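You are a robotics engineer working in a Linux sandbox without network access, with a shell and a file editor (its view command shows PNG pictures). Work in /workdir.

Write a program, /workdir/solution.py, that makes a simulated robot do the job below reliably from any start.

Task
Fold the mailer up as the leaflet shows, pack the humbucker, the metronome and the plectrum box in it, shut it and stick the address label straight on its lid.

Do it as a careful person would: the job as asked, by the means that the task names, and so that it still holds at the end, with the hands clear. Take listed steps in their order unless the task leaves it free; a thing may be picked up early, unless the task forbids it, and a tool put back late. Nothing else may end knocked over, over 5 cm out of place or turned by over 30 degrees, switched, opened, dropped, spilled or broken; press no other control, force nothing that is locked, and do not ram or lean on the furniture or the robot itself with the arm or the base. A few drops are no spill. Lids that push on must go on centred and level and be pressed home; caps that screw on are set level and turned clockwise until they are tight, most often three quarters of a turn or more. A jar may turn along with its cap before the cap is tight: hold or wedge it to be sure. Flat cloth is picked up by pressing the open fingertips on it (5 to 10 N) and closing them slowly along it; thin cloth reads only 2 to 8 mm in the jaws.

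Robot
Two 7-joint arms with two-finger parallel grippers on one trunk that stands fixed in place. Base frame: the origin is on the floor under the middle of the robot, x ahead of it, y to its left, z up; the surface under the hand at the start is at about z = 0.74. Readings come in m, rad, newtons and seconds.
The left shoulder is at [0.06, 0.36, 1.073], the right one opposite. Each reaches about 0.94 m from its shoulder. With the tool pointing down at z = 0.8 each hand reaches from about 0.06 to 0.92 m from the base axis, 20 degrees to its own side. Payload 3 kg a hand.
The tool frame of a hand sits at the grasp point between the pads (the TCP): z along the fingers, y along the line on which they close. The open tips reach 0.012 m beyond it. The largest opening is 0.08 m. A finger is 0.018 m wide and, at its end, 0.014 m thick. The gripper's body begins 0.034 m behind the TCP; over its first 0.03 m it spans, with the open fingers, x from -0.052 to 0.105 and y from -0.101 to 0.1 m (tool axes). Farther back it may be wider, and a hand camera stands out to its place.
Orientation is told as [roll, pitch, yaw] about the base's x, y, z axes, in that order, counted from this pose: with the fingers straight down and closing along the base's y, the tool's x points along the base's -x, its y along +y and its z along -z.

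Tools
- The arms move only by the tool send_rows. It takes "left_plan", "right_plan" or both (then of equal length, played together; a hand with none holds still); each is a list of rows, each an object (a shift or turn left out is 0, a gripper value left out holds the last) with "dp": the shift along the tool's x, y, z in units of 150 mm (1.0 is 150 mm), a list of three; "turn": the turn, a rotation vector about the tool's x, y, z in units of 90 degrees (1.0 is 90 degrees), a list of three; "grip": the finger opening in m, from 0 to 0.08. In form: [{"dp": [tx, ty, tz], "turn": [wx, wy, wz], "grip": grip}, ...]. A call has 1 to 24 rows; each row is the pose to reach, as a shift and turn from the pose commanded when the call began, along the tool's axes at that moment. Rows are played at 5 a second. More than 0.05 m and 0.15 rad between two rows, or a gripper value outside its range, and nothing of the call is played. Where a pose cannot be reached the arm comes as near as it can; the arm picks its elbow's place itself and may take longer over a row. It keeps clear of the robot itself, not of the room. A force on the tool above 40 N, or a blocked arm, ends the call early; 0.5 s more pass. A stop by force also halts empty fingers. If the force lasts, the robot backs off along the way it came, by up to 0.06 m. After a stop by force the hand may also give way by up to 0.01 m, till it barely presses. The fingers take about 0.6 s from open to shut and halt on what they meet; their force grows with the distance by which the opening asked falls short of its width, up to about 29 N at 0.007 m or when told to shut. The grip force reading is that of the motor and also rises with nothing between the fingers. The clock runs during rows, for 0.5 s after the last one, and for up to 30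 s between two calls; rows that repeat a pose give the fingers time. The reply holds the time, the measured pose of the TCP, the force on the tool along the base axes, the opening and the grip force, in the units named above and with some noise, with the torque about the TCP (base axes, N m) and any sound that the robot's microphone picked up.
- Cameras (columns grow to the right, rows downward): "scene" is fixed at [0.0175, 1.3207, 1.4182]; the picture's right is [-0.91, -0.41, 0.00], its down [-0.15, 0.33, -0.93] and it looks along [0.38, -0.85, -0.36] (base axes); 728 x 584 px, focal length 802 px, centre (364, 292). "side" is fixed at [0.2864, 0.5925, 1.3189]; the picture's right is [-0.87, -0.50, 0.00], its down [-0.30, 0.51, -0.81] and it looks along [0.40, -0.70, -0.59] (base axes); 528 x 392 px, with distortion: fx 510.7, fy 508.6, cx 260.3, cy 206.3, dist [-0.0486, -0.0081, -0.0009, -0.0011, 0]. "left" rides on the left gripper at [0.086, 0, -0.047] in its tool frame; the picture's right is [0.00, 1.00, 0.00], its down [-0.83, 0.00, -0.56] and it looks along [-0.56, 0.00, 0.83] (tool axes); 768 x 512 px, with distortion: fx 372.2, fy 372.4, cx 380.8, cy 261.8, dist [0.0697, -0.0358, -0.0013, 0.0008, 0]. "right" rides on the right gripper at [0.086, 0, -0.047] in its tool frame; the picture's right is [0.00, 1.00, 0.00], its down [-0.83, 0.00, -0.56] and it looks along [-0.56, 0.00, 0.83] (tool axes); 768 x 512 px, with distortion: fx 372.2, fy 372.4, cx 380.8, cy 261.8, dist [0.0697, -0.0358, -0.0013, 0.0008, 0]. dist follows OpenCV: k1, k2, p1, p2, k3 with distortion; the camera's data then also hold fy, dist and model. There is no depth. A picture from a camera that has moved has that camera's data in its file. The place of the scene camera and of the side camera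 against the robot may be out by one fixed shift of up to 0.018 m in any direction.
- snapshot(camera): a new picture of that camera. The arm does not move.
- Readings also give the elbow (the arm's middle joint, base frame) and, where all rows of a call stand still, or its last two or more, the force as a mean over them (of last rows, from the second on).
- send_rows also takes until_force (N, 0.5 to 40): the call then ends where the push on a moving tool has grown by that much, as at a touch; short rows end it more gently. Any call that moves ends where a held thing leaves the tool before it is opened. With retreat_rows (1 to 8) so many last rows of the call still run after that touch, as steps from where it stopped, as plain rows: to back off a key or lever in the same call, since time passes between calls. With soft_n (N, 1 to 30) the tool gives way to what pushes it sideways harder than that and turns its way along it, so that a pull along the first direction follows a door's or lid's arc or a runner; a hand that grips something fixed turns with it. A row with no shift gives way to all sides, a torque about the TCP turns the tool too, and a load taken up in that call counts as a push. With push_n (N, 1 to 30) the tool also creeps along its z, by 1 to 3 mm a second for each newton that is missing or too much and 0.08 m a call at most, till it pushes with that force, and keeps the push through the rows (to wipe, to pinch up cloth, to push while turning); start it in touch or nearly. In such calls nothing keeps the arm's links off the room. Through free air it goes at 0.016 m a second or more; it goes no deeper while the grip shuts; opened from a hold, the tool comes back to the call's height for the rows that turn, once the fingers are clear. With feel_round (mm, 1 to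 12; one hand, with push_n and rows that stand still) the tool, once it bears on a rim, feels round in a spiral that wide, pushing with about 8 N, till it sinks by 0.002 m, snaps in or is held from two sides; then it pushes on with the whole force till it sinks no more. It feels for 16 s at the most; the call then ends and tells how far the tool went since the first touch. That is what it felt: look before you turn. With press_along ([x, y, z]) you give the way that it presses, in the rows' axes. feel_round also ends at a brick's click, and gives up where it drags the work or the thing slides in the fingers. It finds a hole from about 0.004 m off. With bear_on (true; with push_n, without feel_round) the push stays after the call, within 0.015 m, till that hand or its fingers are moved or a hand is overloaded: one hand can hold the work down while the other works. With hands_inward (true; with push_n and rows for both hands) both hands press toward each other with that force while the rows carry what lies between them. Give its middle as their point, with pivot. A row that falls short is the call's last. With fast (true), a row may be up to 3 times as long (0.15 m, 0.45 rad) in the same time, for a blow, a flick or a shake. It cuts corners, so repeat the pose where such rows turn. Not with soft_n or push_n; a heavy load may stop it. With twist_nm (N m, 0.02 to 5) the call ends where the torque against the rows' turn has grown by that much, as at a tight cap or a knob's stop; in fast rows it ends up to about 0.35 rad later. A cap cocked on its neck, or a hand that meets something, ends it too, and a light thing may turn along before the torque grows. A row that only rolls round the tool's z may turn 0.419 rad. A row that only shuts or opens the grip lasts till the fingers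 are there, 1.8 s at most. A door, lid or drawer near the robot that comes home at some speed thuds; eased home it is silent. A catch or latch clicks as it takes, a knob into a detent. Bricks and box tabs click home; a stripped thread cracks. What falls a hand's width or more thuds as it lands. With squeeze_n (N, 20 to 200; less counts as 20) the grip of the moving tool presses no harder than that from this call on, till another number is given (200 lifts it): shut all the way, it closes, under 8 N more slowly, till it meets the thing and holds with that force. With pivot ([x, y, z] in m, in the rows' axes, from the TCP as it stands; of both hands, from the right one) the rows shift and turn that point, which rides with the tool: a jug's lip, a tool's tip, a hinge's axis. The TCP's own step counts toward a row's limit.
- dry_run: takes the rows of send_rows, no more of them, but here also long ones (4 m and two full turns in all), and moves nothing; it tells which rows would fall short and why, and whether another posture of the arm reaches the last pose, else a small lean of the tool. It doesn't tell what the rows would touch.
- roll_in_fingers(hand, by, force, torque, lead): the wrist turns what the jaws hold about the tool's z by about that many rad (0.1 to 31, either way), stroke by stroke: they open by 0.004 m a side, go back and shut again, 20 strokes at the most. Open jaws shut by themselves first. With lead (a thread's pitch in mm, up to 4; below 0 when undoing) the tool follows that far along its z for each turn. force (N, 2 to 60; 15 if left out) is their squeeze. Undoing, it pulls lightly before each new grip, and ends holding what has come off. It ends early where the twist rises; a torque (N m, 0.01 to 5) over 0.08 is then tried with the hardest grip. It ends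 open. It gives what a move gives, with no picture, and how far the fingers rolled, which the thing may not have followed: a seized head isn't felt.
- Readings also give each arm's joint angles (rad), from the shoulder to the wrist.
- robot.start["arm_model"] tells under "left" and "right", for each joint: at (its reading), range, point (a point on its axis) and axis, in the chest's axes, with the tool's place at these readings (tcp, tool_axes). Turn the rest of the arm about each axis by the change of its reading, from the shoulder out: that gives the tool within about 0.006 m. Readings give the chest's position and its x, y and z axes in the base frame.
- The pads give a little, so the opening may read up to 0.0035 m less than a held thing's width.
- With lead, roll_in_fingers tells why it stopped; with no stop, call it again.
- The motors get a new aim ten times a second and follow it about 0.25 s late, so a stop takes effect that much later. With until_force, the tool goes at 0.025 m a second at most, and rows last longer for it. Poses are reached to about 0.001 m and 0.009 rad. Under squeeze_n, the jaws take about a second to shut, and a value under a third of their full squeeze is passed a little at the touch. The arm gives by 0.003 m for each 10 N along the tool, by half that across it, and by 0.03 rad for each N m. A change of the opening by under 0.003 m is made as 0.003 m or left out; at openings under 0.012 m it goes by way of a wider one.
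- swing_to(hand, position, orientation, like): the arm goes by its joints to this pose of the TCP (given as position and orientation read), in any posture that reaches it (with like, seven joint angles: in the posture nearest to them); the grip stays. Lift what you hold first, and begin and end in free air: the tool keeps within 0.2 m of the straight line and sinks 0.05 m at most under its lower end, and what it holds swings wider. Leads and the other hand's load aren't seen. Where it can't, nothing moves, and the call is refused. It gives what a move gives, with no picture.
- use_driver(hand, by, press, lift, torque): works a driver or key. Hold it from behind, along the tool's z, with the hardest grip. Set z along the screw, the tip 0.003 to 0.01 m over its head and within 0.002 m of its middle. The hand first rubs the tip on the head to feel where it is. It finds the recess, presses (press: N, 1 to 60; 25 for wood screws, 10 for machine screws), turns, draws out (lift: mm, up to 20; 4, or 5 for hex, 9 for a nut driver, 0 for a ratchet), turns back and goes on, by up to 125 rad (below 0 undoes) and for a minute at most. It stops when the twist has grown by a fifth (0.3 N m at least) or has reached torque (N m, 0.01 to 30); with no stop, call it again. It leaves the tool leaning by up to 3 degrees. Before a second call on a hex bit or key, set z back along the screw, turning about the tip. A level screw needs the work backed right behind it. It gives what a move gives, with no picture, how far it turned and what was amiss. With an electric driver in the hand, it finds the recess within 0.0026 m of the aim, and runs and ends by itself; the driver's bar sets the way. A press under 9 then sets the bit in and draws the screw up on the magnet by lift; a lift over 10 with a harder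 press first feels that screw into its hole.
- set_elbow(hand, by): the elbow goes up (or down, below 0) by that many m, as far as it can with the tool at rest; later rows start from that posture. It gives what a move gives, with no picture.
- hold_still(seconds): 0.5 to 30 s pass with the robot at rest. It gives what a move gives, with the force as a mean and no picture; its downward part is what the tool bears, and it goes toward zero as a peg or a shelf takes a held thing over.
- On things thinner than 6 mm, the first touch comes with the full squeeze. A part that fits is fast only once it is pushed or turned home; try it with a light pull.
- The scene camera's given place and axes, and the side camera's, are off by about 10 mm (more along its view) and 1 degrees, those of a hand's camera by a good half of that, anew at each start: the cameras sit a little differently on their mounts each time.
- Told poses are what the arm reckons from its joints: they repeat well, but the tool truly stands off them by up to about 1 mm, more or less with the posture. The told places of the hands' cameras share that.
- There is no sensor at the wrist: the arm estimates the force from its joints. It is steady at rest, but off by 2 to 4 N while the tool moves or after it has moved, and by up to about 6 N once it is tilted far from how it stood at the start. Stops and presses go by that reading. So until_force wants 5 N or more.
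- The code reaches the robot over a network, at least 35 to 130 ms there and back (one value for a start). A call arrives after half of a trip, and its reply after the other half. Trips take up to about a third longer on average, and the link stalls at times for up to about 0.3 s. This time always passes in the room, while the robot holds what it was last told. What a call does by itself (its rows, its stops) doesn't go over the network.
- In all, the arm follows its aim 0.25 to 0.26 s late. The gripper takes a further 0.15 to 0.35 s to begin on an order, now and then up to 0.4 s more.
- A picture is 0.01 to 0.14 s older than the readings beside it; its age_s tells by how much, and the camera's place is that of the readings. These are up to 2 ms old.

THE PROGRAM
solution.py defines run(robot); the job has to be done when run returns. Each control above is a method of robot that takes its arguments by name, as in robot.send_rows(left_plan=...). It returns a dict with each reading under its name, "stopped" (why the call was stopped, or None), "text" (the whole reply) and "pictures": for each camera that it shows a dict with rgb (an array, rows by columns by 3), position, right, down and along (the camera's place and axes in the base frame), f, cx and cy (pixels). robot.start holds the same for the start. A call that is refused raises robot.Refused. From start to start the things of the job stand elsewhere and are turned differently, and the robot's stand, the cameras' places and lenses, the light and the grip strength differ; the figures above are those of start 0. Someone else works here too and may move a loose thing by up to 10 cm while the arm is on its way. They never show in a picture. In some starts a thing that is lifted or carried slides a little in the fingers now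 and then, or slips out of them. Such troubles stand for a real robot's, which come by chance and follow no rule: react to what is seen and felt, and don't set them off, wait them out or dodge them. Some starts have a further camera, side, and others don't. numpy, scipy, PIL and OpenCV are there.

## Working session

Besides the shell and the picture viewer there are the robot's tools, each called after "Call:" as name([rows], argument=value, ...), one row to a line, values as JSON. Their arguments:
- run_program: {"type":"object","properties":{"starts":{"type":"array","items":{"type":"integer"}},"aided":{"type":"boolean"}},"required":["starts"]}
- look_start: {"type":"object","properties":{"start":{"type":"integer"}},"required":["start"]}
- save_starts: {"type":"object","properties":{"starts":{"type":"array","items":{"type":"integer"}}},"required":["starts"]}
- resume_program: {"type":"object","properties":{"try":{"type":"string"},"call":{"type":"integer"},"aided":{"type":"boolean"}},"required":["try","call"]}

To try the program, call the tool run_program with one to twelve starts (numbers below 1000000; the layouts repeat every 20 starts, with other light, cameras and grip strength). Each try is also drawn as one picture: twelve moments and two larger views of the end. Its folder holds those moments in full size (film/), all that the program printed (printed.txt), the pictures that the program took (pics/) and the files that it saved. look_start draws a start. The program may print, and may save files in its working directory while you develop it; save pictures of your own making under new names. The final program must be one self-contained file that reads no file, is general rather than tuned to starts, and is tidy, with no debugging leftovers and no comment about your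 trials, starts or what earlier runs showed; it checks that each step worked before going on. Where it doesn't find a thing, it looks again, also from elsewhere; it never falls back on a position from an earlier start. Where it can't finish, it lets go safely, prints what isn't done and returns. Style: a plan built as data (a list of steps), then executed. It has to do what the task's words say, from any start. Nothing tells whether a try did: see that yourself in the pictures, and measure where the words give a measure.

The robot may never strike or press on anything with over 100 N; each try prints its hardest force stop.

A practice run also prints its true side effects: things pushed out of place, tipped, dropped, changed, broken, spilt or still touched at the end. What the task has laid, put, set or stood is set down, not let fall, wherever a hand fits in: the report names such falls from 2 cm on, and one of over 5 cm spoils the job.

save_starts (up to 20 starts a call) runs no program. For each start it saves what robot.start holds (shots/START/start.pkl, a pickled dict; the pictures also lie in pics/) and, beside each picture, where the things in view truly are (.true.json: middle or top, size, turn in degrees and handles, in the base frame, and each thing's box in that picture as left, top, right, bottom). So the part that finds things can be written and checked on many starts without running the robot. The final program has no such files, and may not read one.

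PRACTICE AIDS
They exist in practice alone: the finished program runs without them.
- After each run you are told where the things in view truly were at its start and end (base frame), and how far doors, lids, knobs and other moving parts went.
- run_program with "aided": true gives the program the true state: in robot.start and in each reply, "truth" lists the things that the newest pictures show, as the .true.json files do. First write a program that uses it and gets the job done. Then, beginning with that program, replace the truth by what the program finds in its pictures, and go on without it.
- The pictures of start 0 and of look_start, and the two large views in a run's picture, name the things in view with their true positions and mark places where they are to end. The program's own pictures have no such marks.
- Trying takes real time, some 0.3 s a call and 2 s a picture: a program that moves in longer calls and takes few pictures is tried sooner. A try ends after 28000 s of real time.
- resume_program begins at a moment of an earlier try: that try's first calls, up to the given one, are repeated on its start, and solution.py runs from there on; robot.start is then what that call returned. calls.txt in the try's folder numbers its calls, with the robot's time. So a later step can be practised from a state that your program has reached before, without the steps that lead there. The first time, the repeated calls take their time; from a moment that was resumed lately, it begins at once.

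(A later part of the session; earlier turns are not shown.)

```bash
cd /workdir; ls; ls src dev sim; wc -l src/*.py; cat src/a_geometry.py src/b_arms.py
```

```text
dev
dump.py
last.sh
pics
runs
shots
sim
solution.py
src
start0
v
dev:
base.py
camutil.py
col.py
e1.py
e10.py
e11.py
e12.py
e13.py
e14.py
e15.py
e16.py
e17.py
e18.py
e19.py
e2.py
e20.py
e21.py
e22.py
e23.py
e24.py
e25.py
e26.py
e27.py
e28.py
e29.py
e3.py
e30.py
e31.py
e32.py
e33.py
e34.py
e35.py
e36.py
e37.py
e4.py
e5.py
e6.py
e7.py
e8.py
e9.py
geomfit.py
lay.py
lay2.py
mont.py
p1.py
p2.py
p3.py
p4.py
p5.py
pv.py
r1.py
roll_old.py
steps.py

sim:
k1.py
k2.py
k3.py
kin.py
kp.py
layouts.pkl
lsim.py
t0.py
t1.py
t10.py
t11.py
t12.py
t13.py
t14.py
t15.py
t2.py
t3.py
t4.py
t5.py
t6.py
t7.py
t8.py
t9.py

src:
a_geometry.py
b_arms.py
c_model.py
d_eyes.py
e_job.py
f_bench.py
g_fold.py
h_pack.py
x_survey.py
  106 src/a_geometry.py
  137 src/b_arms.py
   92 src/c_model.py
  262 src/d_eyes.py
   94 src/e_job.py
  195 src/f_bench.py
  242 src/g_fold.py
  149 src/h_pack.py
   10 src/x_survey.py
 1287 total
"""Fold a roll-end mailer, pack three things in it, shut it and label it.

Lengths are in mm and angles in degrees, except where they go to or come from the robot.
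The mailer's frame has its origin under the middle of its floor: u runs along the front wall
(to the right, seen from the front), v towards the lid and z up.
"""
import math
import re
from collections import namedtuple

import cv2
import numpy as np
from scipy.optimize import least_squares
from scipy.spatial.transform import Rotation

HANDS = ("left", "right")
TABLE_Z = 740.0
TIP = 12.0                      # how far the fingertips reach beyond the TCP
DOWN = np.diag([-1.0, 1.0, -1.0])

Pose = namedtuple("Pose", "p R grip", defaults=(None,))


class Trouble(Exception):
    """A step did not go as it should."""


# ---------------------------------------------------------------- geometry

def vec(*values):
    return np.array(values, float)


def unit(angle):
    return vec(math.cos(math.radians(angle)), math.sin(math.radians(angle)))


def bearing(d):
    return math.degrees(math.atan2(d[1], d[0]))


def wrap(angle, period=360):
    return (angle + period / 2) % period - period / 2


def turn(axis, angle=1.0):
    """Rotation by angle about axis, whose length scales the angle."""
    return cv2.Rodrigues(np.asarray(axis, float) * math.radians(angle))[0]


def spin(angle):
    return turn((0, 0, 1), angle)


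def rotvec(R):
    return Rotation.from_matrix(R).as_rotvec()


def blend(table, x):
    """Interpolate the columns of a table at the value x of its first one."""
    table = np.array(table, float)
    return [np.interp(x, table[:, 0], column) for column in table[:, 1:].T]


def swivel(pose, centre, axis, angle):
    Q = turn(axis, angle)
    return Pose(centre + Q @ (pose.p - centre), Q @ pose.R, pose.grip)


def raised(pose, height):
    return pose._replace(p=pose.p + vec(0, 0, height))


class Frame:
    """A place on the table. With side -1 it is mirrored: u then counts to the left."""

    def __init__(self, x, y, yaw, side=1):
        self.x, self.y, self.yaw, self.side = x, y, yaw, side
        self.origin, self.axes = vec(x, y, TABLE_Z), spin(yaw)
        self.hand, self.other = HANDS[::-side]

    def seen_from(self, side):
        return Frame(self.x, self.y, self.yaw, side)

    def point(self, u, v, z):
        return self.origin + self.axes @ vec(self.side * u, v, z)

    def local(self, p):
        return (np.asarray(p) - self.origin) @ self.axes * (self.side, 1, 1)

    def at(self, point, camera, lean=0, to=0, x=0, y=0, back=0, grip=None):
        """The pose that puts a point of the fingertips' plane (x, y in the tool) on point.

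        The camera's side of the hand faces the bearing camera, the hand leans by lean towards
        the bearing to, and it is drawn back along its fingers by back.
        """
        if self.side < 0:
            camera, to = 180 - camera, 180 - to
        R = self.axes @ turn((*unit(to + 90), 0), lean) @ spin(camera + 180) @ DOWN
        return Pose(self.point(*point) - R @ vec(x, self.side * y, TIP + back), R, grip)


def robot_frame(side):
    """The robot's own place, as a frame: u counts out to that side and v ahead."""
    return Frame(0, 0, -90, side)


# ---------------------------------------------------------------- arms

# Arm postures: joint angles of an arm that points straight ahead with its hand unturned.
POSTURES = {
    "upright": (0.3, 0.4, -0.3, 2.3, 0.0, 0.8, 0.0),
    "lean back": (-0.6, 0.4, 0.6, 2.6, -1.9, 0.55, 1.9),
    "lean out": (0.9, 0.5, -0.7, 2.4, 1.7, 0.4, -1.7),
}
SHOULDER = vec(60, -360)


def split(R, hand):
    """An orientation as a lean vector and a heading within the wrist's range, in rad."""
    up = -R[:, 2]
    axis = vec(-up[1], up[0], 0)
    size = np.linalg.norm(axis)
    lean = axis * math.atan2(size, up[2]) / max(size, 1e-9)
    level = cv2.Rodrigues(-lean)[0] @ R @ DOWN
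    side = 1 if hand == "right" else -1
    heading = (side * math.atan2(level[1, 0], level[0, 0]) + 2.2) % (2 * math.pi) - 2.2
    return np.append(lean, side * heading)


def join(parts):
    return cv2.Rodrigues(parts[:3])[0] @ spin(math.degrees(parts[3])) @ DOWN


class Arms:
    """Moves the hands through poses given in the base frame."""

    def __init__(self, robot):
        self.robot, self.reading, self.clicks = robot, robot.start, 0
        self.aim = {hand: self.pose(hand) for hand in HANDS}

    def call(self, control, **arguments):
        try:
            reply = getattr(self.robot, control)(**arguments)
        except self.robot.Refused as refusal:
            raise Trouble(f"{control} was refused: {refusal}") from None
        if "left_position" in reply:
            self.reading = reply
        self.clicks += "click" in reply["text"]
        return reply

    def pose(self, hand):
        R = Rotation.from_euler("xyz", self.reading[hand + "_orientation"]).as_matrix()
        return Pose(vec(*self.reading[hand + "_position"]) * 1000, R @ DOWN)

    def force(self, hand):
        return vec(*self.reading[hand + "_ft_force"])

    def opening(self, hand):
        return self.reading[hand + "_gripper_width"] * 1000

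    def sync(self, hand):
        self.aim[hand] = self.pose(hand)

    def wait(self, seconds):
        self.call("hold_still", seconds=seconds)

    def rows(self, paths, step):
        """Cut the paths into rows of equal number that the arms can play."""
        rows = {hand: [] for hand in paths}
        last = {hand: self.aim[hand] for hand in paths}
        for i in range(max(map(len, paths.values()))):
            goal = {hand: path[min(i, len(path) - 1)] for hand, path in paths.items()}
            start = {hand: split(last[hand].R, hand) for hand in paths}
            change = {hand: split(goal[hand].R, hand) - start[hand] for hand in paths}
            count = math.ceil(max(
                max(np.linalg.norm(goal[hand].p - last[hand].p) / step,
                    np.linalg.norm(change[hand]) / 0.12,
                    np.linalg.norm(rotvec(last[hand].R.T @ goal[hand].R)) / 0.12)
                for hand in paths) - 1e-6)
            for t in np.linspace(0, 1, max(count, 1) + 1)[1:]:
                for hand in paths:
                    p = last[hand].p + (goal[hand].p - last[hand].p) * t
                    rows[hand].append(Pose(p, join(start[hand] + change[hand] * t), goal[hand].grip))
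            last = goal
        return rows

    def plan(self, hand, poses):
        p, R, _ = self.aim[hand]
        plan = []
        for pose in poses:
            row = {"dp": (R.T @ (pose.p - p) / 150).tolist(),
                   "turn": (rotvec(R.T @ pose.R) / (math.pi / 2)).tolist()}
            if pose.grip is not None:
                row["grip"] = float(np.clip(pose.grip, 0, 80)) / 1000
            plan.append(row)
        return plan

    def both(self, paths, step=30, **options):
        """Play a path for each hand named. Tells whether a touch that was asked for ended it."""
        rows = self.rows(paths, step)
        while any(rows.values()):
            plans = {hand + "_plan": self.plan(hand, poses[:24]) for hand, poses in rows.items()}
            reply = self.call("send_rows", **plans, **options)
            stopped = reply["stopped"] or ""
            if "left the tool" in stopped:
                done = int(re.search(r"row (\d+)", reply["text"]).group(1)) - 1
                count = len(next(iter(rows.values())))
                rows = {hand: rows.get(hand, [self.aim[hand]] * count)[done:] for hand in HANDS}
                for hand in HANDS:
                    self.sync(hand)
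                rows = self.rows(rows, step)
                continue
            for hand, poses in rows.items():
                self.aim[hand] = poses[:24][-1]._replace(grip=None)
                del poses[:24]
            if stopped or "out of reach" in reply["text"]:
                for hand in paths:
                    self.sync(hand)
                if "as much as was asked" in stopped:
                    return True
                raise Trouble(stopped or "a pose is out of reach")
        return False

    def go(self, hand, *poses, **options):
        return self.both({hand: poses}, **options)

    def grip(self, hand, opening):
        self.go(hand, self.aim[hand]._replace(grip=opening))

    def swing(self, hand, pose, posture="upright"):
        """Go to a pose in free air by the joints, to end in the posture named."""
        side = 1 if hand == "right" else -1
        azimuth = math.radians(bearing(pose.p[:2] * (1, side) - SHOULDER))
        like = vec(*POSTURES[posture])
        like[0] += azimuth
        like[6] += azimuth - side * split(pose.R, hand)[3]
        self.call("swing_to", hand=hand, position=(pose.p / 1000).tolist(), like=like.tolist(),
                  orientation=Rotation.from_matrix(pose.R @ DOWN).as_euler("xyz").tolist())
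        self.wait(0.5)
        self.sync(hand)
        self.go(hand, pose)
```

```bash
cd /workdir; cat src/c_model.py src/d_eyes.py
```

```text
# ---------------------------------------------------------------- the things of the job

CARD = 2.8                      # thickness of the card
HINGE = CARD / 2                # height of the creases in the flat blank
TOP = 55.6                      # height of the folded box
# For each item: its length and width, the colour that tells it, how far that colour spreads round its
# middle, and the block that shows against the table (the humbucker's sides mirror the table).
Item = namedtuple("Item", "length width colour mark shown")
ITEMS = {
    "humbucker": Item(84, 38, "silver", (36, 8), (68.5, 37, 17, 18)),
    "metronome": Item(64, 40, "green", (8, 8), (62.5, 39, 0, 16)),
    "plectrum box": Item(50, 38, "red", (42, 30), (50, 38, 0, 17)),
}
LABEL = (80, 60)
FEEDER_TOP = 76.0


def oblong(u0, u1, v0, v1):
    return [(u0, v0), (u1, v0), (u1, v1), (u0, v1)]


def prism(outline, z0, z1):
    return np.array([(u, v, z) for z in (z0, z1) for u, v in outline], float)


def mailer_panels():
    """For each panel of the blank: its parent, a point on its crease, the crease's axis, its corners."""
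    tuck = [(82, 204.1)] + [tuple((60, 228.3) + 22 * unit(a)) for a in range(0, 91, 15)]
    ear = [(95, 55), (138, 55), (142.2, 59), (142.2, 86.9), (117.5, 101.3), (95, 102.6)]
    wing = [(87, 106), (97, 110), (107, 116.5), (117.5, 128), (124.5, 139), (130, 150), (130, 182.2), (87, 197.5)]
    panels = {
        "floor": (None, (0, 0), (1, 0), oblong(-98.3, 98.3, -51.5, 51.5)),
        "front wall": ("floor", (0, -51.5), (-1, 0), oblong(-95, 95, -104.5, -51.5)),
        "back wall": ("floor", (0, 51.5), (1, 0), oblong(-95, 95, 51.5, 104.4)),
        "lid": ("back wall", (0, 104.4), (1, 0), oblong(-87, 87, 104.4, 204.1)),
        "tuck flap": ("lid", (0, 204.1), (1, 0), tuck + [(-u, v) for u, v in tuck]),
    }
    for side, hand in zip((-1, 1), HANDS):
        for name, parent, crease, outline in (
                ("front ear", "front wall", 95, [(u, -v) for u, v in ear]),
                ("back ear", "back wall", 95, ear),
                ("lid wing", "lid", 87, wing),
                ("outer wall", "floor", 98.3, oblong(98.3, 151.1, -52.8, 52.8)),
                ("wall top", hand + " outer wall", 151.1, oblong(151.1, 158, -48.7, 48.7)),
                ("inner wall", hand + " wall top", 158, [(158, -48.7), (209, -45.4), (209, 45.4), (158, 48.7)])):
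            panels[f"{hand} {name}"] = (parent, (side * crease, 0), (0, -side), [(side * u, v) for u, v in outline])
    return {name: (parent, vec(*point, HINGE), vec(*axis, 0), prism(outline, 0, CARD))
            for name, (parent, point, axis, outline) in panels.items()}


PANELS = mailer_panels()


def folded(angles):
    """The mailer's panels as solids in its own frame, with its creases at these angles."""
    moves, solids = {None: (np.eye(3), np.zeros(3))}, []
    for name, (parent, point, axis, corners) in PANELS.items():
        R, shift = moves[parent]
        Q = turn(axis, angles.get(name, 0))
        R, shift = moves[name] = R @ Q, shift + R @ (point - Q @ point)
        solids.append(corners @ R.T + shift)
    return solids


def block(length, width, z0, z1):
    return prism(oblong(-length / 2, length / 2, -width / 2, width / 2), z0, z1)


def fringe(solids, margin, z=0, count=40):
    """Points at height z round the solids' footprint, that far outside it (inside, below 0)."""
    canvas = np.zeros((640, 640), np.uint8)
    for solid in solids:
        cv2.fillConvexPoly(canvas, cv2.convexHull(np.int32(solid[:, :2] + 320.5)), 1)
    canvas = cv2.morphologyEx(canvas, cv2.MORPH_CLOSE, np.ones((7, 7), np.uint8))
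    disc = cv2.getStructuringElement(cv2.MORPH_ELLIPSE, (2 * abs(margin) + 1,) * 2)
    canvas = (cv2.dilate if margin > 0 else cv2.erode)(canvas, disc)
    line = max(cv2.findContours(canvas, cv2.RETR_EXTERNAL, cv2.CHAIN_APPROX_NONE)[0], key=len)[:, 0] - 320
    return np.insert(line[np.linspace(0, len(line), count, endpoint=False).astype(int)] * 1.0, 2, z, 1)


def placed(points, x, y, yaw):
    return points @ spin(yaw).T + (x, y, TABLE_Z)


def mailer_at(place, angles):
    return [placed(solid, *place) for solid in folded(angles)]


FEEDER = prism(oblong(-62, 62, -8, 112), 0, FEEDER_TOP)           # in the frame of the label that it holds out
HAND = fringe([block(64, 202, 0, 0), prism(oblong(-52, 105, -20, 20), 0, 0)], 1, count=60)   # seen from above


# ---------------------------------------------------------------- seeing

MOUNT_SLACK = (8, 8, 12, 1, 1, 1)     # how far a camera's place and turn may be off


def warmth(rgb):
    """The picture's red against blue, red against green, and brightness."""
    red, green, blue = cv2.split(cv2.GaussianBlur(rgb.astype(np.float32), (0, 0), 0.8) + 8)
    return np.log(red / blue), np.log(red / green), (red + green + blue) / 3


class Camera:
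    """What is known of a hand's camera: the table's colour in it, and how its mount is off."""

    def __init__(self, picture):
        hue, flush, level = warmth(picture["rgb"])
        table = (level > 45) & (hue < np.quantile(hue[level > 45], 0.25))
        self.hue, self.flush = np.median(hue[table]), np.median(flush[table])
        self.error = np.zeros(len(MOUNT_SLACK))


class View:
    """A picture, with its pixels sorted by colour."""

    def __init__(self, camera, picture, opening):
        self.camera, self.picture = camera, picture
        self.place = vec(*picture["position"]) * 1000
        self.axes = np.array([picture[axis] for axis in ("right", "down", "along")], float).T
        self.rgb = cv2.GaussianBlur(picture["rgb"].astype(np.float32), (0, 0), 0.8)
        hue, flush, level = warmth(picture["rgb"])
        hue, flush = hue - camera.hue, flush - camera.flush
        level = level / np.median(level[(hue < 0.2) & (level > 45)].tolist() or 100)
        table, red = (hue < 0.2) & (level > 0.36) & (level < 1.55), flush > 0.75
        card = (hue > 0.7) & ~red
        grey = ~(table | card | red)
        green = np.uint8(grey & (level > 0.7) & (flush - 0.55 * hue < -0.05))
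        green = cv2.dilate(cv2.erode(green, np.ones((3, 3), np.uint8)), np.ones((17, 17), np.uint8)) > 0
        white = grey & (level > 1.3)
        colours = {"table": table, "card": card, "not card": ~card, "ground": table | card, "thing": grey | red,
                   "red": red, "green": green, "silver": grey & (level > 0.8) & ~green,
                   "dark": grey & (level < 0.9), "white": white, "not white": ~white}
        clear = self.without_fingers(opening)
        self.colours = {name: (mask & clear).astype(np.float32) for name, mask in colours.items()}
        self.colours["seen"] = clear.astype(np.float32)

    def without_fingers(self, opening):
        mask = np.ones(self.rgb.shape[:2], np.uint8)
        lens = vec(86, 0, -47)
        axes = np.array([(0, 1, 0), (-0.83, 0, -0.56), (-0.56, 0, 0.83)])
        for side in (-1, 1):
            finger = [(x, side * (opening / 2 + y), z) for x in (-11, 12)
                      for y, z in ((-2, 13), (15, 13), (-2, -8), (8, -25), (27, -25))]
            pixels = self.project(self.place + (finger - lens) @ axes.T @ self.axes.T)
            cv2.fillConvexPoly(mask, cv2.convexHull(pixels.astype(np.int32)), 0)
        return mask > 0

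    def project(self, points):
        error, picture = self.camera.error, self.picture
        q = (points - self.place - self.axes @ error[:3]) @ (self.axes @ turn(error[3:]))
        depth = np.maximum(q[..., 2], 1)
        x, y = q[..., 0] / depth, q[..., 1] / depth
        k1, k2, p1, p2, k3 = picture.get("dist", (0,) * 5)
        r2 = np.minimum(x * x + y * y, 1.8)
        gain = 1 + r2 * (k1 + r2 * (k2 + r2 * k3))
        x, y = (x * gain + 2 * p1 * x * y + p2 * (r2 + 2 * x * x) * (r2 < 1.8),
                y * gain + 2 * p2 * x * y + p1 * (r2 + 2 * y * y) * (r2 < 1.8))
        pixels = np.stack([picture["f"] * x + picture["cx"], picture.get("fy", picture["f"]) * y + picture["cy"]], -1)
        return np.clip(pixels, -9000, 9000)

    def read(self, colour, points):
        """How much of that colour each of the points shows."""
        return sample(self.colours[colour], self.project(points))

    def cover(self, solids):
        """How much more card than background the solids cover."""
        mask = np.zeros(self.rgb.shape[:2], np.uint8)
        for solid in solids:
            cv2.fillConvexPoly(mask, cv2.convexHull(np.int32(self.project(solid))), 1)
        card, table, seen = (cv2.mean(self.colours[name], mask)[0] for name in ("card", "table", "seen"))
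        return cv2.countNonZero(mask) * (1.5 * card - 0.5 * table - 0.5 * seen)

    def outline(self, solids):
        """Points on the solids' silhouette, each as two corners, a share between them and a normal."""
        corners = self.project(np.vstack(solids)).astype(np.float32)
        ahead = (np.vstack(solids) - self.place) @ self.axes[:, 2] > 40
        covered, rows, first = np.zeros(self.rgb.shape[:2], np.uint8), [], 0
        for solid in solids:
            own = np.arange(first, first + len(solid))
            first += len(solid)
            if not ahead[own].all():
                continue
            hull = own[cv2.convexHull(corners[own], returnPoints=False)[:, 0]]
            cv2.fillConvexPoly(covered, np.int32(corners[hull] * 16), 1, shift=4)
            for a, b in zip(hull, np.roll(hull, -1)):
                dx, dy = corners[b] - corners[a]
                length = math.hypot(dx, dy)
                count = min(int(length / 5), 60)
                rows += [(a, b, (i + 0.5) / count, dy / length, -dx / length) for i in range(count)]
        rows = np.array(rows).reshape(-1, 5)
        pixels = self.project(along(np.vstack(solids), rows))
        free = sample(covered, pixels[:, None] + rows[:, None, 3:] * [[2], [4]]).max(1, initial=0) == 0
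        return rows[free & (sample(self.colours["seen"], pixels) > 0.5)]

    def edges(self, solids, inside, outside, reach):
        """The silhouette's points that have an edge between the two colours near, and those edges."""
        rows = self.outline(solids)
        start = self.project(along(np.vstack(solids), rows))
        offsets = np.arange(-reach - 3, reach + 4)
        line = start[:, None] + rows[:, None, 3:] * offsets[:, None]
        gate = sample(self.colours[inside], line)[:, :-6] * sample(self.colours[outside], line)[:, 6:] > 0.5
        shade = sample(self.rgb, line)
        slope = np.abs(shade[:, 2:] - shade[:, :-2]).sum(-1)
        best = (gate * slope[:, 2:-2] * (1 - 0.5 * np.abs(offsets[3:-3]) / reach)).argmax(1)
        near = best[:, None] + np.arange(1, 4)
        weights = np.take_along_axis(slope, near, 1) ** 2 + 1e-6
        shift = (offsets[1:-1][near] * weights).sum(1) / weights.sum(1)
        found = gate.any(1)
        return rows[found], (start + rows[:, 3:] * shift[:, None])[found]


def sample(image, pixels):
    if not pixels.size:
        return np.zeros(pixels.shape[:-1] + image.shape[2:])
    grid = pixels.reshape(len(pixels), -1, 2).astype(np.float32)
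    return cv2.remap(image, grid, None, cv2.INTER_LINEAR).reshape(pixels.shape[:-1] + image.shape[2:])


def along(corners, rows):
    a, b = corners[rows[:, 0].astype(int)], corners[rows[:, 1].astype(int)]
    return a + (b - a) * rows[:, 2:3]


def scores(views, probes, places):
    """For each place (x, y, yaw) of a thing, how well the probes show their colours.

    A probe is a colour and the points, in the thing's own frame, that should have it.
    """
    score = np.ones(len(places))
    for yaw in np.unique(places[:, 2]):
        chosen = places[:, 2] == yaw
        for colour, points in probes:
            points = placed(points, 0, 0, yaw) + places[chosen, None] * (1, 1, 0)
            pixels = [view.project(points) for view in views]
            hits, seen = (sum(sample(view.colours[name], p) for view, p in zip(views, pixels))
                          for name in (colour, "seen"))
            score[chosen] *= ((hits + 0.003) / (seen + 0.01)).mean(1)
    return score


def grid(centre, reach, step):
    axes = [c + s * np.arange(-int(r / s), int(r / s) + 1) for c, r, s in zip(centre, reach, step)]
    return np.stack(np.meshgrid(*axes), -1).reshape(-1, 3).astype(float)


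def locate(views, probes, centre, reach, step):
    """The best place within reach of centre, and its score: search coarsely, then round the best few."""
    places, step = grid(centre, reach, step), vec(*step)
    for count in (20, 3):
        best = places[np.argsort(-scores(views, probes, places))[:count]]
        step = step / 2.5
        places = np.vstack([grid(place, step * 1.5, step) for place in best])
    score = scores(views, probes, places)
    return places[score.argmax()], score.max()


def fit(views, shape, guess, slack, inside, outside="table", reaches=(9, 6, 4, 3, 3)):
    """Adjust the values that shape turns into solids until their silhouette lies on the pictures' edges.

    Gives the values and the share of the silhouette that lies on an edge.
    """
    values = guess = vec(*guess)
    for reach in reaches:
        solids = shape(values)
        matches = [view.edges(solids, inside, outside, reach) for view in views]

        def gaps(values):
            corners = np.vstack(shape(values))
            return np.concatenate([((view.project(along(corners, rows)) - edges) * rows[:, 3:]).sum(1)
                                   for view, (rows, edges) in zip(views, matches)])

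        def misfit(values):
            gap = gaps(values)
            return np.append(0.3 * gap / (1 + (3 * gap / reach) ** 2) ** 0.375, (values - guess) / slack)

        values = least_squares(misfit, values, x_scale=slack, max_nfev=12).x
    solids = shape(values)
    return values, np.sum(np.abs(gaps(values)) < 2) / max(sum(len(view.outline(solids)) for view in views), 1)


def find_mailer(views, centre, reach, angles):
    solids = folded(angles)
    faces = np.vstack([solid.mean(0) + 0.7 * (solid[::3] - solid.mean(0)) for solid in solids])
    probes = [("card", fringe(solids, -10) if not angles else faces), ("not card", fringe(solids, 10))]
    return locate(views, probes, centre, reach, (18, 18, 9))[0]


def fit_mailer(views, place, angles, changed):
    """The mailer's place and crease angles, and how well they fit. Those changed may be anywhere."""
    angles = dict(angles)
    for name in changed:
        tried = np.arange(0, 121, 4.0)
        cover = [sum(view.cover(mailer_at(place, {**angles, name: a})) for view in views) for a in tried]
        angles[name] = tried[np.argmax(cover - 2 * np.abs(tried - angles.get(name, 0)))]
    names = list(angles)
    values, share = fit(views, lambda values: mailer_at(values[:3], dict(zip(names, values[3:]))),
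                        (*place, *angles.values()), (8, 8, 3) + (5,) * len(names), "card", "not card",
                        (16, 10, 6, 4, 3))
    return values[:3], dict(zip(names, values[3:])), share


def calibrate(views, cameras, place):
    """Find how the cameras are off from their pictures of the flat blank. Gives its place and the fit."""
    def shape(values):
        for camera, error in zip(cameras, values[3:].reshape(2, -1)):
            camera.error = error
        return mailer_at(values[:3], {})

    values, share = fit(views, shape, (*place, *np.zeros(12)), (20, 20, 10) + MOUNT_SLACK * 2, "card", "table",
                        (24, 16, 10, 6, 4, 3))
    return values[:3], share


def find_item(views, name, centre, reach):
    """The item's place if it shows within reach of centre, else None."""
    item = ITEMS[name]
    solid = block(*item.shown)
    probes = [("thing", fringe([solid], -4, 16, 16)), ("ground", fringe([solid], 14, 10, 16)),
              (item.colour, block(*item.mark, 17, 17)[:4])]
    place, score = locate(views, probes, (*centre, 0), (*reach, 89), (10, 10, 20))
    place, share = max((fit(views, lambda place: [placed(solid, *place)], place + (0, 0, yaw), (15, 15, 25),
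                            "thing", "ground") for yaw in (0, 90)), key=lambda result: result[1])
    return place if score > 0.5 and share > 0.55 else None


def find_label(views, centre, reach, z, behind=()):
    """The place of the label lying at height z if it shows within reach of centre, else None."""
    solid = block(*LABEL, z - 0.2, z)
    probes = [("white", fringe([solid], -4, z, 16)), ("not white", fringe([solid], 10, z, 16)), *behind]
    place, score = locate(views, probes, centre, reach, (10, 10, 15))
    if score < 0.45:
        return None
    return fit(views, lambda place: [placed(solid, *place)], place, (15, 15, 25), "white", "not white")[0]


def find_edge(views):
    """How far ahead the table begins. Only cameras above the table see its edge without its side."""
    x, y = np.meshgrid(np.arange(150, 560, 0.5), np.arange(-420, 420, 10.0))
    points = np.stack([x, y, np.full_like(x, TABLE_Z)], -1)
    starts = []
    for view in views:
        table, other = view.read("table", points) > 0.5, view.read("seen", points) - view.read("ground", points) > 0.5
        for on, off in zip(table, other):
            i = np.argmax(np.convolve(on, np.ones(30))[29:] == 30)
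            if i > 20 and off[i - 20:i - 4].all() and x[0, i] < view.place[0] - 20:
                starts.append(x[0, i])
    if len(starts) < 10:
        raise Trouble("the table's edge is not in sight")
    starts = vec(*starts)
    near = np.abs(starts[:, None] - starts) < 4
    return np.median(starts[near[near.sum(1).argmax()]])
```

```bash
cd /workdir; cat src/e_job.py src/f_bench.py
```

```text
# ---------------------------------------------------------------- the state of the job

class Room:
    """A map of how far each spot of the bench is from anything in the way."""

    CELL = 4
    SPOTS = np.insert(np.mgrid[100:1000:CELL, -700:700:CELL], 2, TABLE_Z, 0).transpose(1, 2, 0).astype(float)

    def __init__(self, blocked):
        self.blocked = blocked
        outside, inside = (cv2.distanceTransform(np.uint8(mask), cv2.DIST_L2, 5) for mask in (~blocked, blocked))
        self.distance = (outside - inside) * self.CELL

    @classmethod
    def cells(cls, points):
        return (points - cls.SPOTS[0, 0])[..., 1::-1] / cls.CELL

    @classmethod
    def under(cls, solids):
        mask = np.zeros(cls.SPOTS.shape[:2], np.uint8)
        for solid in solids:
            cv2.fillConvexPoly(mask, cv2.convexHull(np.int32(cls.cells(solid) + 0.5)), 1)
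        return mask > 0

    def with_(self, solids):
        return Room(self.blocked | self.under(solids))

    def crowding(self, points, places, margin):
        """For each place of a shape, how deep its points come into the margin round what is in the way."""
        spots = np.array([placed(points, *place) for place in places])
        return np.maximum(margin - sample(self.distance, self.cells(spots)), 0).max(1)


class Job:
    """The robot and what it knows of the bench."""

    def __init__(self, robot):
        self.arms = Arms(robot)
        self.cameras = {}
        self.place, self.angles = None, {}      # of the mailer
        self.items, self.label = {}, None       # where they were last seen
        self.edge, self.room, self.sites = None, None, {}
        self.latched, self.packed, self.labelled = set(), set(), False

    def box(self, side=1):
        return Frame(*self.place, side)

    def view(self, hand):
        picture = self.arms.call("snapshot", camera=hand)["pictures"][hand]
        if hand not in self.cameras:
            self.cameras[hand] = Camera(picture)
        return View(self.cameras[hand], picture, self.arms.opening(hand))

    def views_from(self, poses):
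        self.arms.both({hand: [pose] for hand, pose in poses.items()}, step=45)
        self.arms.wait(0.5)
        return [self.view(hand) for hand in poses]

    def look(self, *changed):
        """Find the mailer from both ends, and the angles of the creases that have changed."""
        views = []
        for ahead, height in ((0, 230), (-70, 300)):
            ends = [Frame(*self.place[:2], -90, side) for side in (-1, 1)]
            views += self.views_from({end.hand: station(end, ahead, height) for end in ends})
            place, angles, share = fit_mailer(views, self.place, self.angles, changed)
            if share < 0.6:
                moved = find_mailer(views, self.place, (126, 126, 36), self.angles)
                place, angles, share = fit_mailer(views, moved, self.angles, changed)
            if share > 0.6:
                self.place, self.angles = place, angles
                return
        raise Trouble("the mailer does not look as it should")

    def back_off(self):
        """Let go gently and take both hands up and away."""
        arms = self.arms
        for hand in HANDS:
            arms.sync(hand)
            pose, opening = arms.aim[hand], arms.opening(hand) + 14
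            back = pose._replace(p=pose.p - 60 * pose.R[:, 2])
            arms.go(hand, raised(pose, 3)._replace(grip=opening))
            arms.go(hand, raised(back, 10), raised(back, max(1020 - back.p[2], 10)), step=15)
        for side in (-1, 1):
            home = robot_frame(side)
            arms.swing(home.hand, home.at((240, 450, 290), -90, grip=80))


def station(end, ahead=0, height=230):
    """Where a hand waits and looks, beside its end of the mailer."""
    pose = end.at((200, ahead, height), 0, grip=80)
    pose.p[0] = max(pose.p[0], 400)
    return pose


# ---------------------------------------------------------------- making room and laying out the blank

# Views of the bench: fingertips, bearing of the camera, lean and its bearing, in the robot's frame.
SURVEY = [((200, 430, 330), -90, 18, 90), ((170, 450, 190), -50, 0, 0),
          ((170, 520, 260), 0, 0, 0), ((190, 560, 290), 70, 0, 0)]
SECOND_SURVEY = [((330, 560, 330), -90, 10, 90), ((130, 600, 300), -60, 0, 0),
                 ((300, 450, 290), 0, 20, 180), ((260, 640, 290), 40, 0, 0)]
OVERHANG = 75                   # the floor's middle lies this far in from the edge while the lid is levered up
MIDDLE = vec(0, 36, 0)          # the blank turns about this point
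BLANK = fringe(folded({}), 1, count=90)

# For each stage: where the mailer best stands (x, y), and the oblongs round it that the hands need clear.
SITES = {
    "front": ((None, 40), [(-250, 250, -100, 110), (-140, 260, 100, 265)]),
    "left": ((525, 20), [(-335, 215, -75, 90), (-150, 150, 0, 150)]),
    "right": ((525, 130), [(-110, 345, -75, 90), (-150, 150, 0, 150)]),
    "packing": ((525, 80), [(-260, 200, -70, 110)]),
}


def site_solids(name):
    return [prism(oblong(*area), 0, 0) for area in SITES[name][1]]


def survey(job):
    """Look round, set the cameras right by the blank, and find everything."""
    views = []
    for poses in (SURVEY, SECOND_SURVEY):
        for pose in poses:
            views += job.views_from({robot_frame(side).hand: robot_frame(side).at(*pose, grip=80) for side in (-1, 1)})
        place = find_mailer(views[:2] + views[-4:-2], (520, -30, 0), (240, 250, 180), {})
        job.place, share = calibrate(views, [job.cameras[hand] for hand in HANDS], place)
        job.items = {name: find_item(views[::2], name, (560, 200), (320, 260)) for name in ITEMS}
        job.label = find_feeder(views[1::2], (520, -360, -90), (260, 200, 90))
        if share > 0.5 and job.label is not None and all(place is not None for place in job.items.values()):
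            break
    else:
        raise Trouble("not everything of the job is in sight")
    job.edge = find_edge(views)
    clear, seen = (sum(view.read(colour, Room.SPOTS) for view in views) for colour in ("ground", "seen"))
    loose = mailer_at(job.place, {}) + [placed(fringe(folded({}), 8), *job.place)][:0]
    loose += [placed(block(130, 100, 0, 0), *place) for place in job.items.values()]
    free = cv2.dilate(np.uint8(Room.under(loose)), np.ones((5, 5), np.uint8)) > 0
    free |= (clear > 0.55 * seen + 0.1) | (Room.SPOTS[..., 0] < job.edge + 12)
    job.room = Room(~free | (Room.SPOTS[..., 0] < 180)).with_([placed(FEEDER, *job.label)])
    for name, ((x, y), _) in SITES.items():
        best = vec(x or job.edge + OVERHANG, y, -90)
        places = grid(best, (0 if x is None else 60, 70, 0), (5, 5, 1))
        crowding = job.room.crowding(fringe(site_solids(name), 1, count=120), places, 10)
        job.sites[name] = places[np.argmin(4 * crowding + np.linalg.norm(places - best, axis=1))]


def find_feeder(views, centre, reach):
    """The place of the label that the feeder holds out."""
    return find_label(views, centre, reach, FEEDER_TOP, [("dark", vec((-30, 50, 75), (0, 70, 75), (30, 50, 75)))])


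def route(job, goal):
    """Places of the blank on the least crowded way to goal: it is shifted, turned and shifted again."""
    start, end = (vec(*placed(MIDDLE, *place)[:2], place[2]) for place in (job.place, goal))
    angle = wrap(end[2] - start[2])
    ways = []
    for angle in [angle] + [angle - math.copysign(360, angle)] * (abs(angle) > 130):
        for via in [start, end, *grid((job.edge + 170, 20, 0), (80, 100, 0), (20, 20, 1))]:
            stops = vec(start, (*via[:2], start[2]), (*via[:2], start[2] + angle), (*end[:2], start[2] + angle))
            lengths = np.linalg.norm(np.diff(stops, axis=0) * (1, 1, 3), axis=1)
            way = np.vstack([np.linspace(a, b, int(length / 14) + 2)[1:] for a, b, length in zip(stops, stops[1:], lengths)])
            way = vec(*[(*placed(-MIDDLE, *place)[:2], place[2]) for place in way])
            ways.append((np.mean(job.room.crowding(BLANK, way, 25) ** 2) * len(way) + lengths.sum(), way))
    return min(ways, key=lambda way: way[0])[1]


def cage(place, hold, z, gap):
    """Poses with the shut fingertips in two opposite corners between an ear and a side wall."""
    flip, diagonal, camera = hold
    along_u, along_v = (14, 9) if camera else (9, 14)
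    ends = [Frame(*place[:2], place[2] + flip, side) for side in (-1, 1)]
    return {end.hand: end.at((142.2 + along_u + gap, -end.side * diagonal * (52.8 + along_v + gap), z), camera, grip=0)
            for end in ends}


def cage_fits(job, place, hold):
    poses = cage(place, hold, 0, 6)
    hands = [(*pose.p[:2], bearing(pose.R[:, 0])) for pose in poses.values()]
    return (abs(wrap(bearing(poses["left"].p - poses["right"].p) - 90)) < 60 and min(x for x, _, _ in hands) > 265
            and not job.room.crowding(HAND, hands[1:], 6).any())


def lay_out_blank(job):
    """Move the flat blank between two fingertips until it lies square at the table's edge."""
    arms = job.arms

    def move(*poses, **options):
        return arms.both({hand: [pose[hand] for pose in poses] for hand in HANDS}, **options)

    job.look()
    for _ in range(7):
        if blank_is_laid_out(job):
            return
        way = [job.place, *route(job, job.sites["front"])]
        holds = [(flip, diagonal, camera) for camera in (-90, 0) for flip in (0, 180) for diagonal in (1, -1)]
        ends = [next((i for i, place in enumerate(way) if not cage_fits(job, place, hold)), len(way)) for hold in holds]
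        hold, way = holds[np.argmax(ends)], way[:max(ends)]
        if len(way) < 2:
            raise Trouble("there is no room for the hands at the blank")
        move(cage(way[0], hold, 110, 6), cage(way[0], hold, 10, 6), step=45)
        if not move(cage(way[0], hold, 0.9, 6), step=3, until_force=7):
            move(*[cage(place, hold, 0.9, 1.5) for place in way], step=15)
            job.place = way[-1]
        move(cage(job.place, hold, 1.5, 5), cage(job.place, hold, 110, 5))
        job.look()


def blank_is_laid_out(job):
    x, y, yaw = job.place - job.sites["front"]
    return abs(x) < 3 and abs(y) < 8 and abs(wrap(yaw)) < 2


def over(place, z, shift=0, grip=None):
    """The left hand over an item, to close across it, with the fingertips at z."""
    x, y, yaw = place
    return Frame(x, y, 60 - (60 - yaw) % 180).at((0, 0, z), 180, x=-shift, grip=grip)


def sight(job, name):
    """Look at an item from above; where it is not there, look round."""
    for out, camera, reach in ((0, None, 10), (0, None, 130), (0, -40, 130), (150, 0, 320), (-100, -90, 320)):
        x, y, _ = place = job.items[name]
        if camera is not None:
            views = job.views_from({"left": robot_frame(-1).at((max(y - out / 3, 150), min(x, 700) - out / 2, 280), camera, grip=80)})
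        elif reach == 10:
            views = job.views_from({"left": over(place, 150, grip=80)})
        found = find_item(views, name, (x, y), (reach, reach))
        if found is not None:
            job.items[name] = found
            if camera is None and np.hypot(*(found - place)[:2]) < 25:
                return
            return sight(job, name)
    raise Trouble(f"the {name} is not in sight")


def pick(job, name, shift):
    """Take an item by its long sides, shift from its middle towards the camera, and lift it a little."""
    arms, width = job.arms, ITEMS[name].width
    for _ in range(4):
        arms.go("left", raised(arms.aim["left"], max(TABLE_Z + 230 - arms.aim["left"].p[2], 0)), step=45)
        sight(job, name)
        place = job.items[name]
        arms.go("left", over(place, 36, shift, width + 22), step=45)
        if not arms.go("left", over(place, 9, shift), step=6, until_force=8):
            arms.grip("left", 0)
            arms.go("left", over(place, 39, shift))
            if holds(job, name):
                return
            arms.go("left", over(place, 10, shift))
        arms.grip("left", min(arms.opening("left") + 20, 80))
    raise Trouble(f"the {name} could not be picked up")


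def holds(job, name):
    return abs(job.arms.opening("left") - ITEMS[name].width + 1) < 5


def parking(job, name):
    """The best place for an item to wait: where it lies, unless it would be in the way there."""
    item, place = ITEMS[name], job.items[name]
    needed = [placed(solid, *job.sites[site]) for site in SITES for solid in site_solids(site)]
    needed += [solid for stop in route(job, job.sites["front"])[::2] for solid in mailer_at(stop, {})]
    others = [placed(block(ITEMS[other].length, ITEMS[other].width, 0, 0), *job.items[other]) for other in ITEMS if other != name]
    tall = job.room.with_([placed(prism(oblong(-135, 135, 40, 100), 0, 0), *job.sites["packing"])])
    places = np.vstack([place, grid((570, 290, -30), (260, 130, 60), (10, 10, 30))])
    turned = vec(*[(x, y, 240 - (60 - yaw) % 180) for x, y, yaw in places])
    cost = np.linalg.norm((places - place)[:, :2], axis=1) / 10 + 10 * (np.arange(len(places)) > 0)
    cost += 5 * job.room.with_(needed).crowding(fringe([block(item.length, item.width, 0, 0)], 1), places, 12)
    cost += 5 * job.room.with_(others).crowding(fringe([block(item.length, item.width + 50, 0, 0)], 1), places, 4) * (np.arange(len(places)) > 0)
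    cost += tall.crowding(HAND, turned, 10) + np.maximum(np.hypot(places[:, 0], places[:, 1]) - 830, 0)
    return places[cost.argmin()]


def make_room(job):
    """Move the items that lie where the blank or the hands will go."""
    arms = job.arms
    for name in sorted(ITEMS, key=lambda name: -job.items[name][0]) * 2:
        goal = parking(job, name)
        if np.hypot(*(goal - job.items[name])[:2]) > 12:
            pick(job, name, 0)
            arms.go("left", over(goal, 39), over(goal, 16))
            arms.go("left", over(goal, 8.5), step=3, until_force=8)
            if holds(job, name):
                job.items[name] = goal
            arms.grip("left", ITEMS[name].width + 16)
            arms.go("left", over(goal, 60))
            sight(job, name)
```

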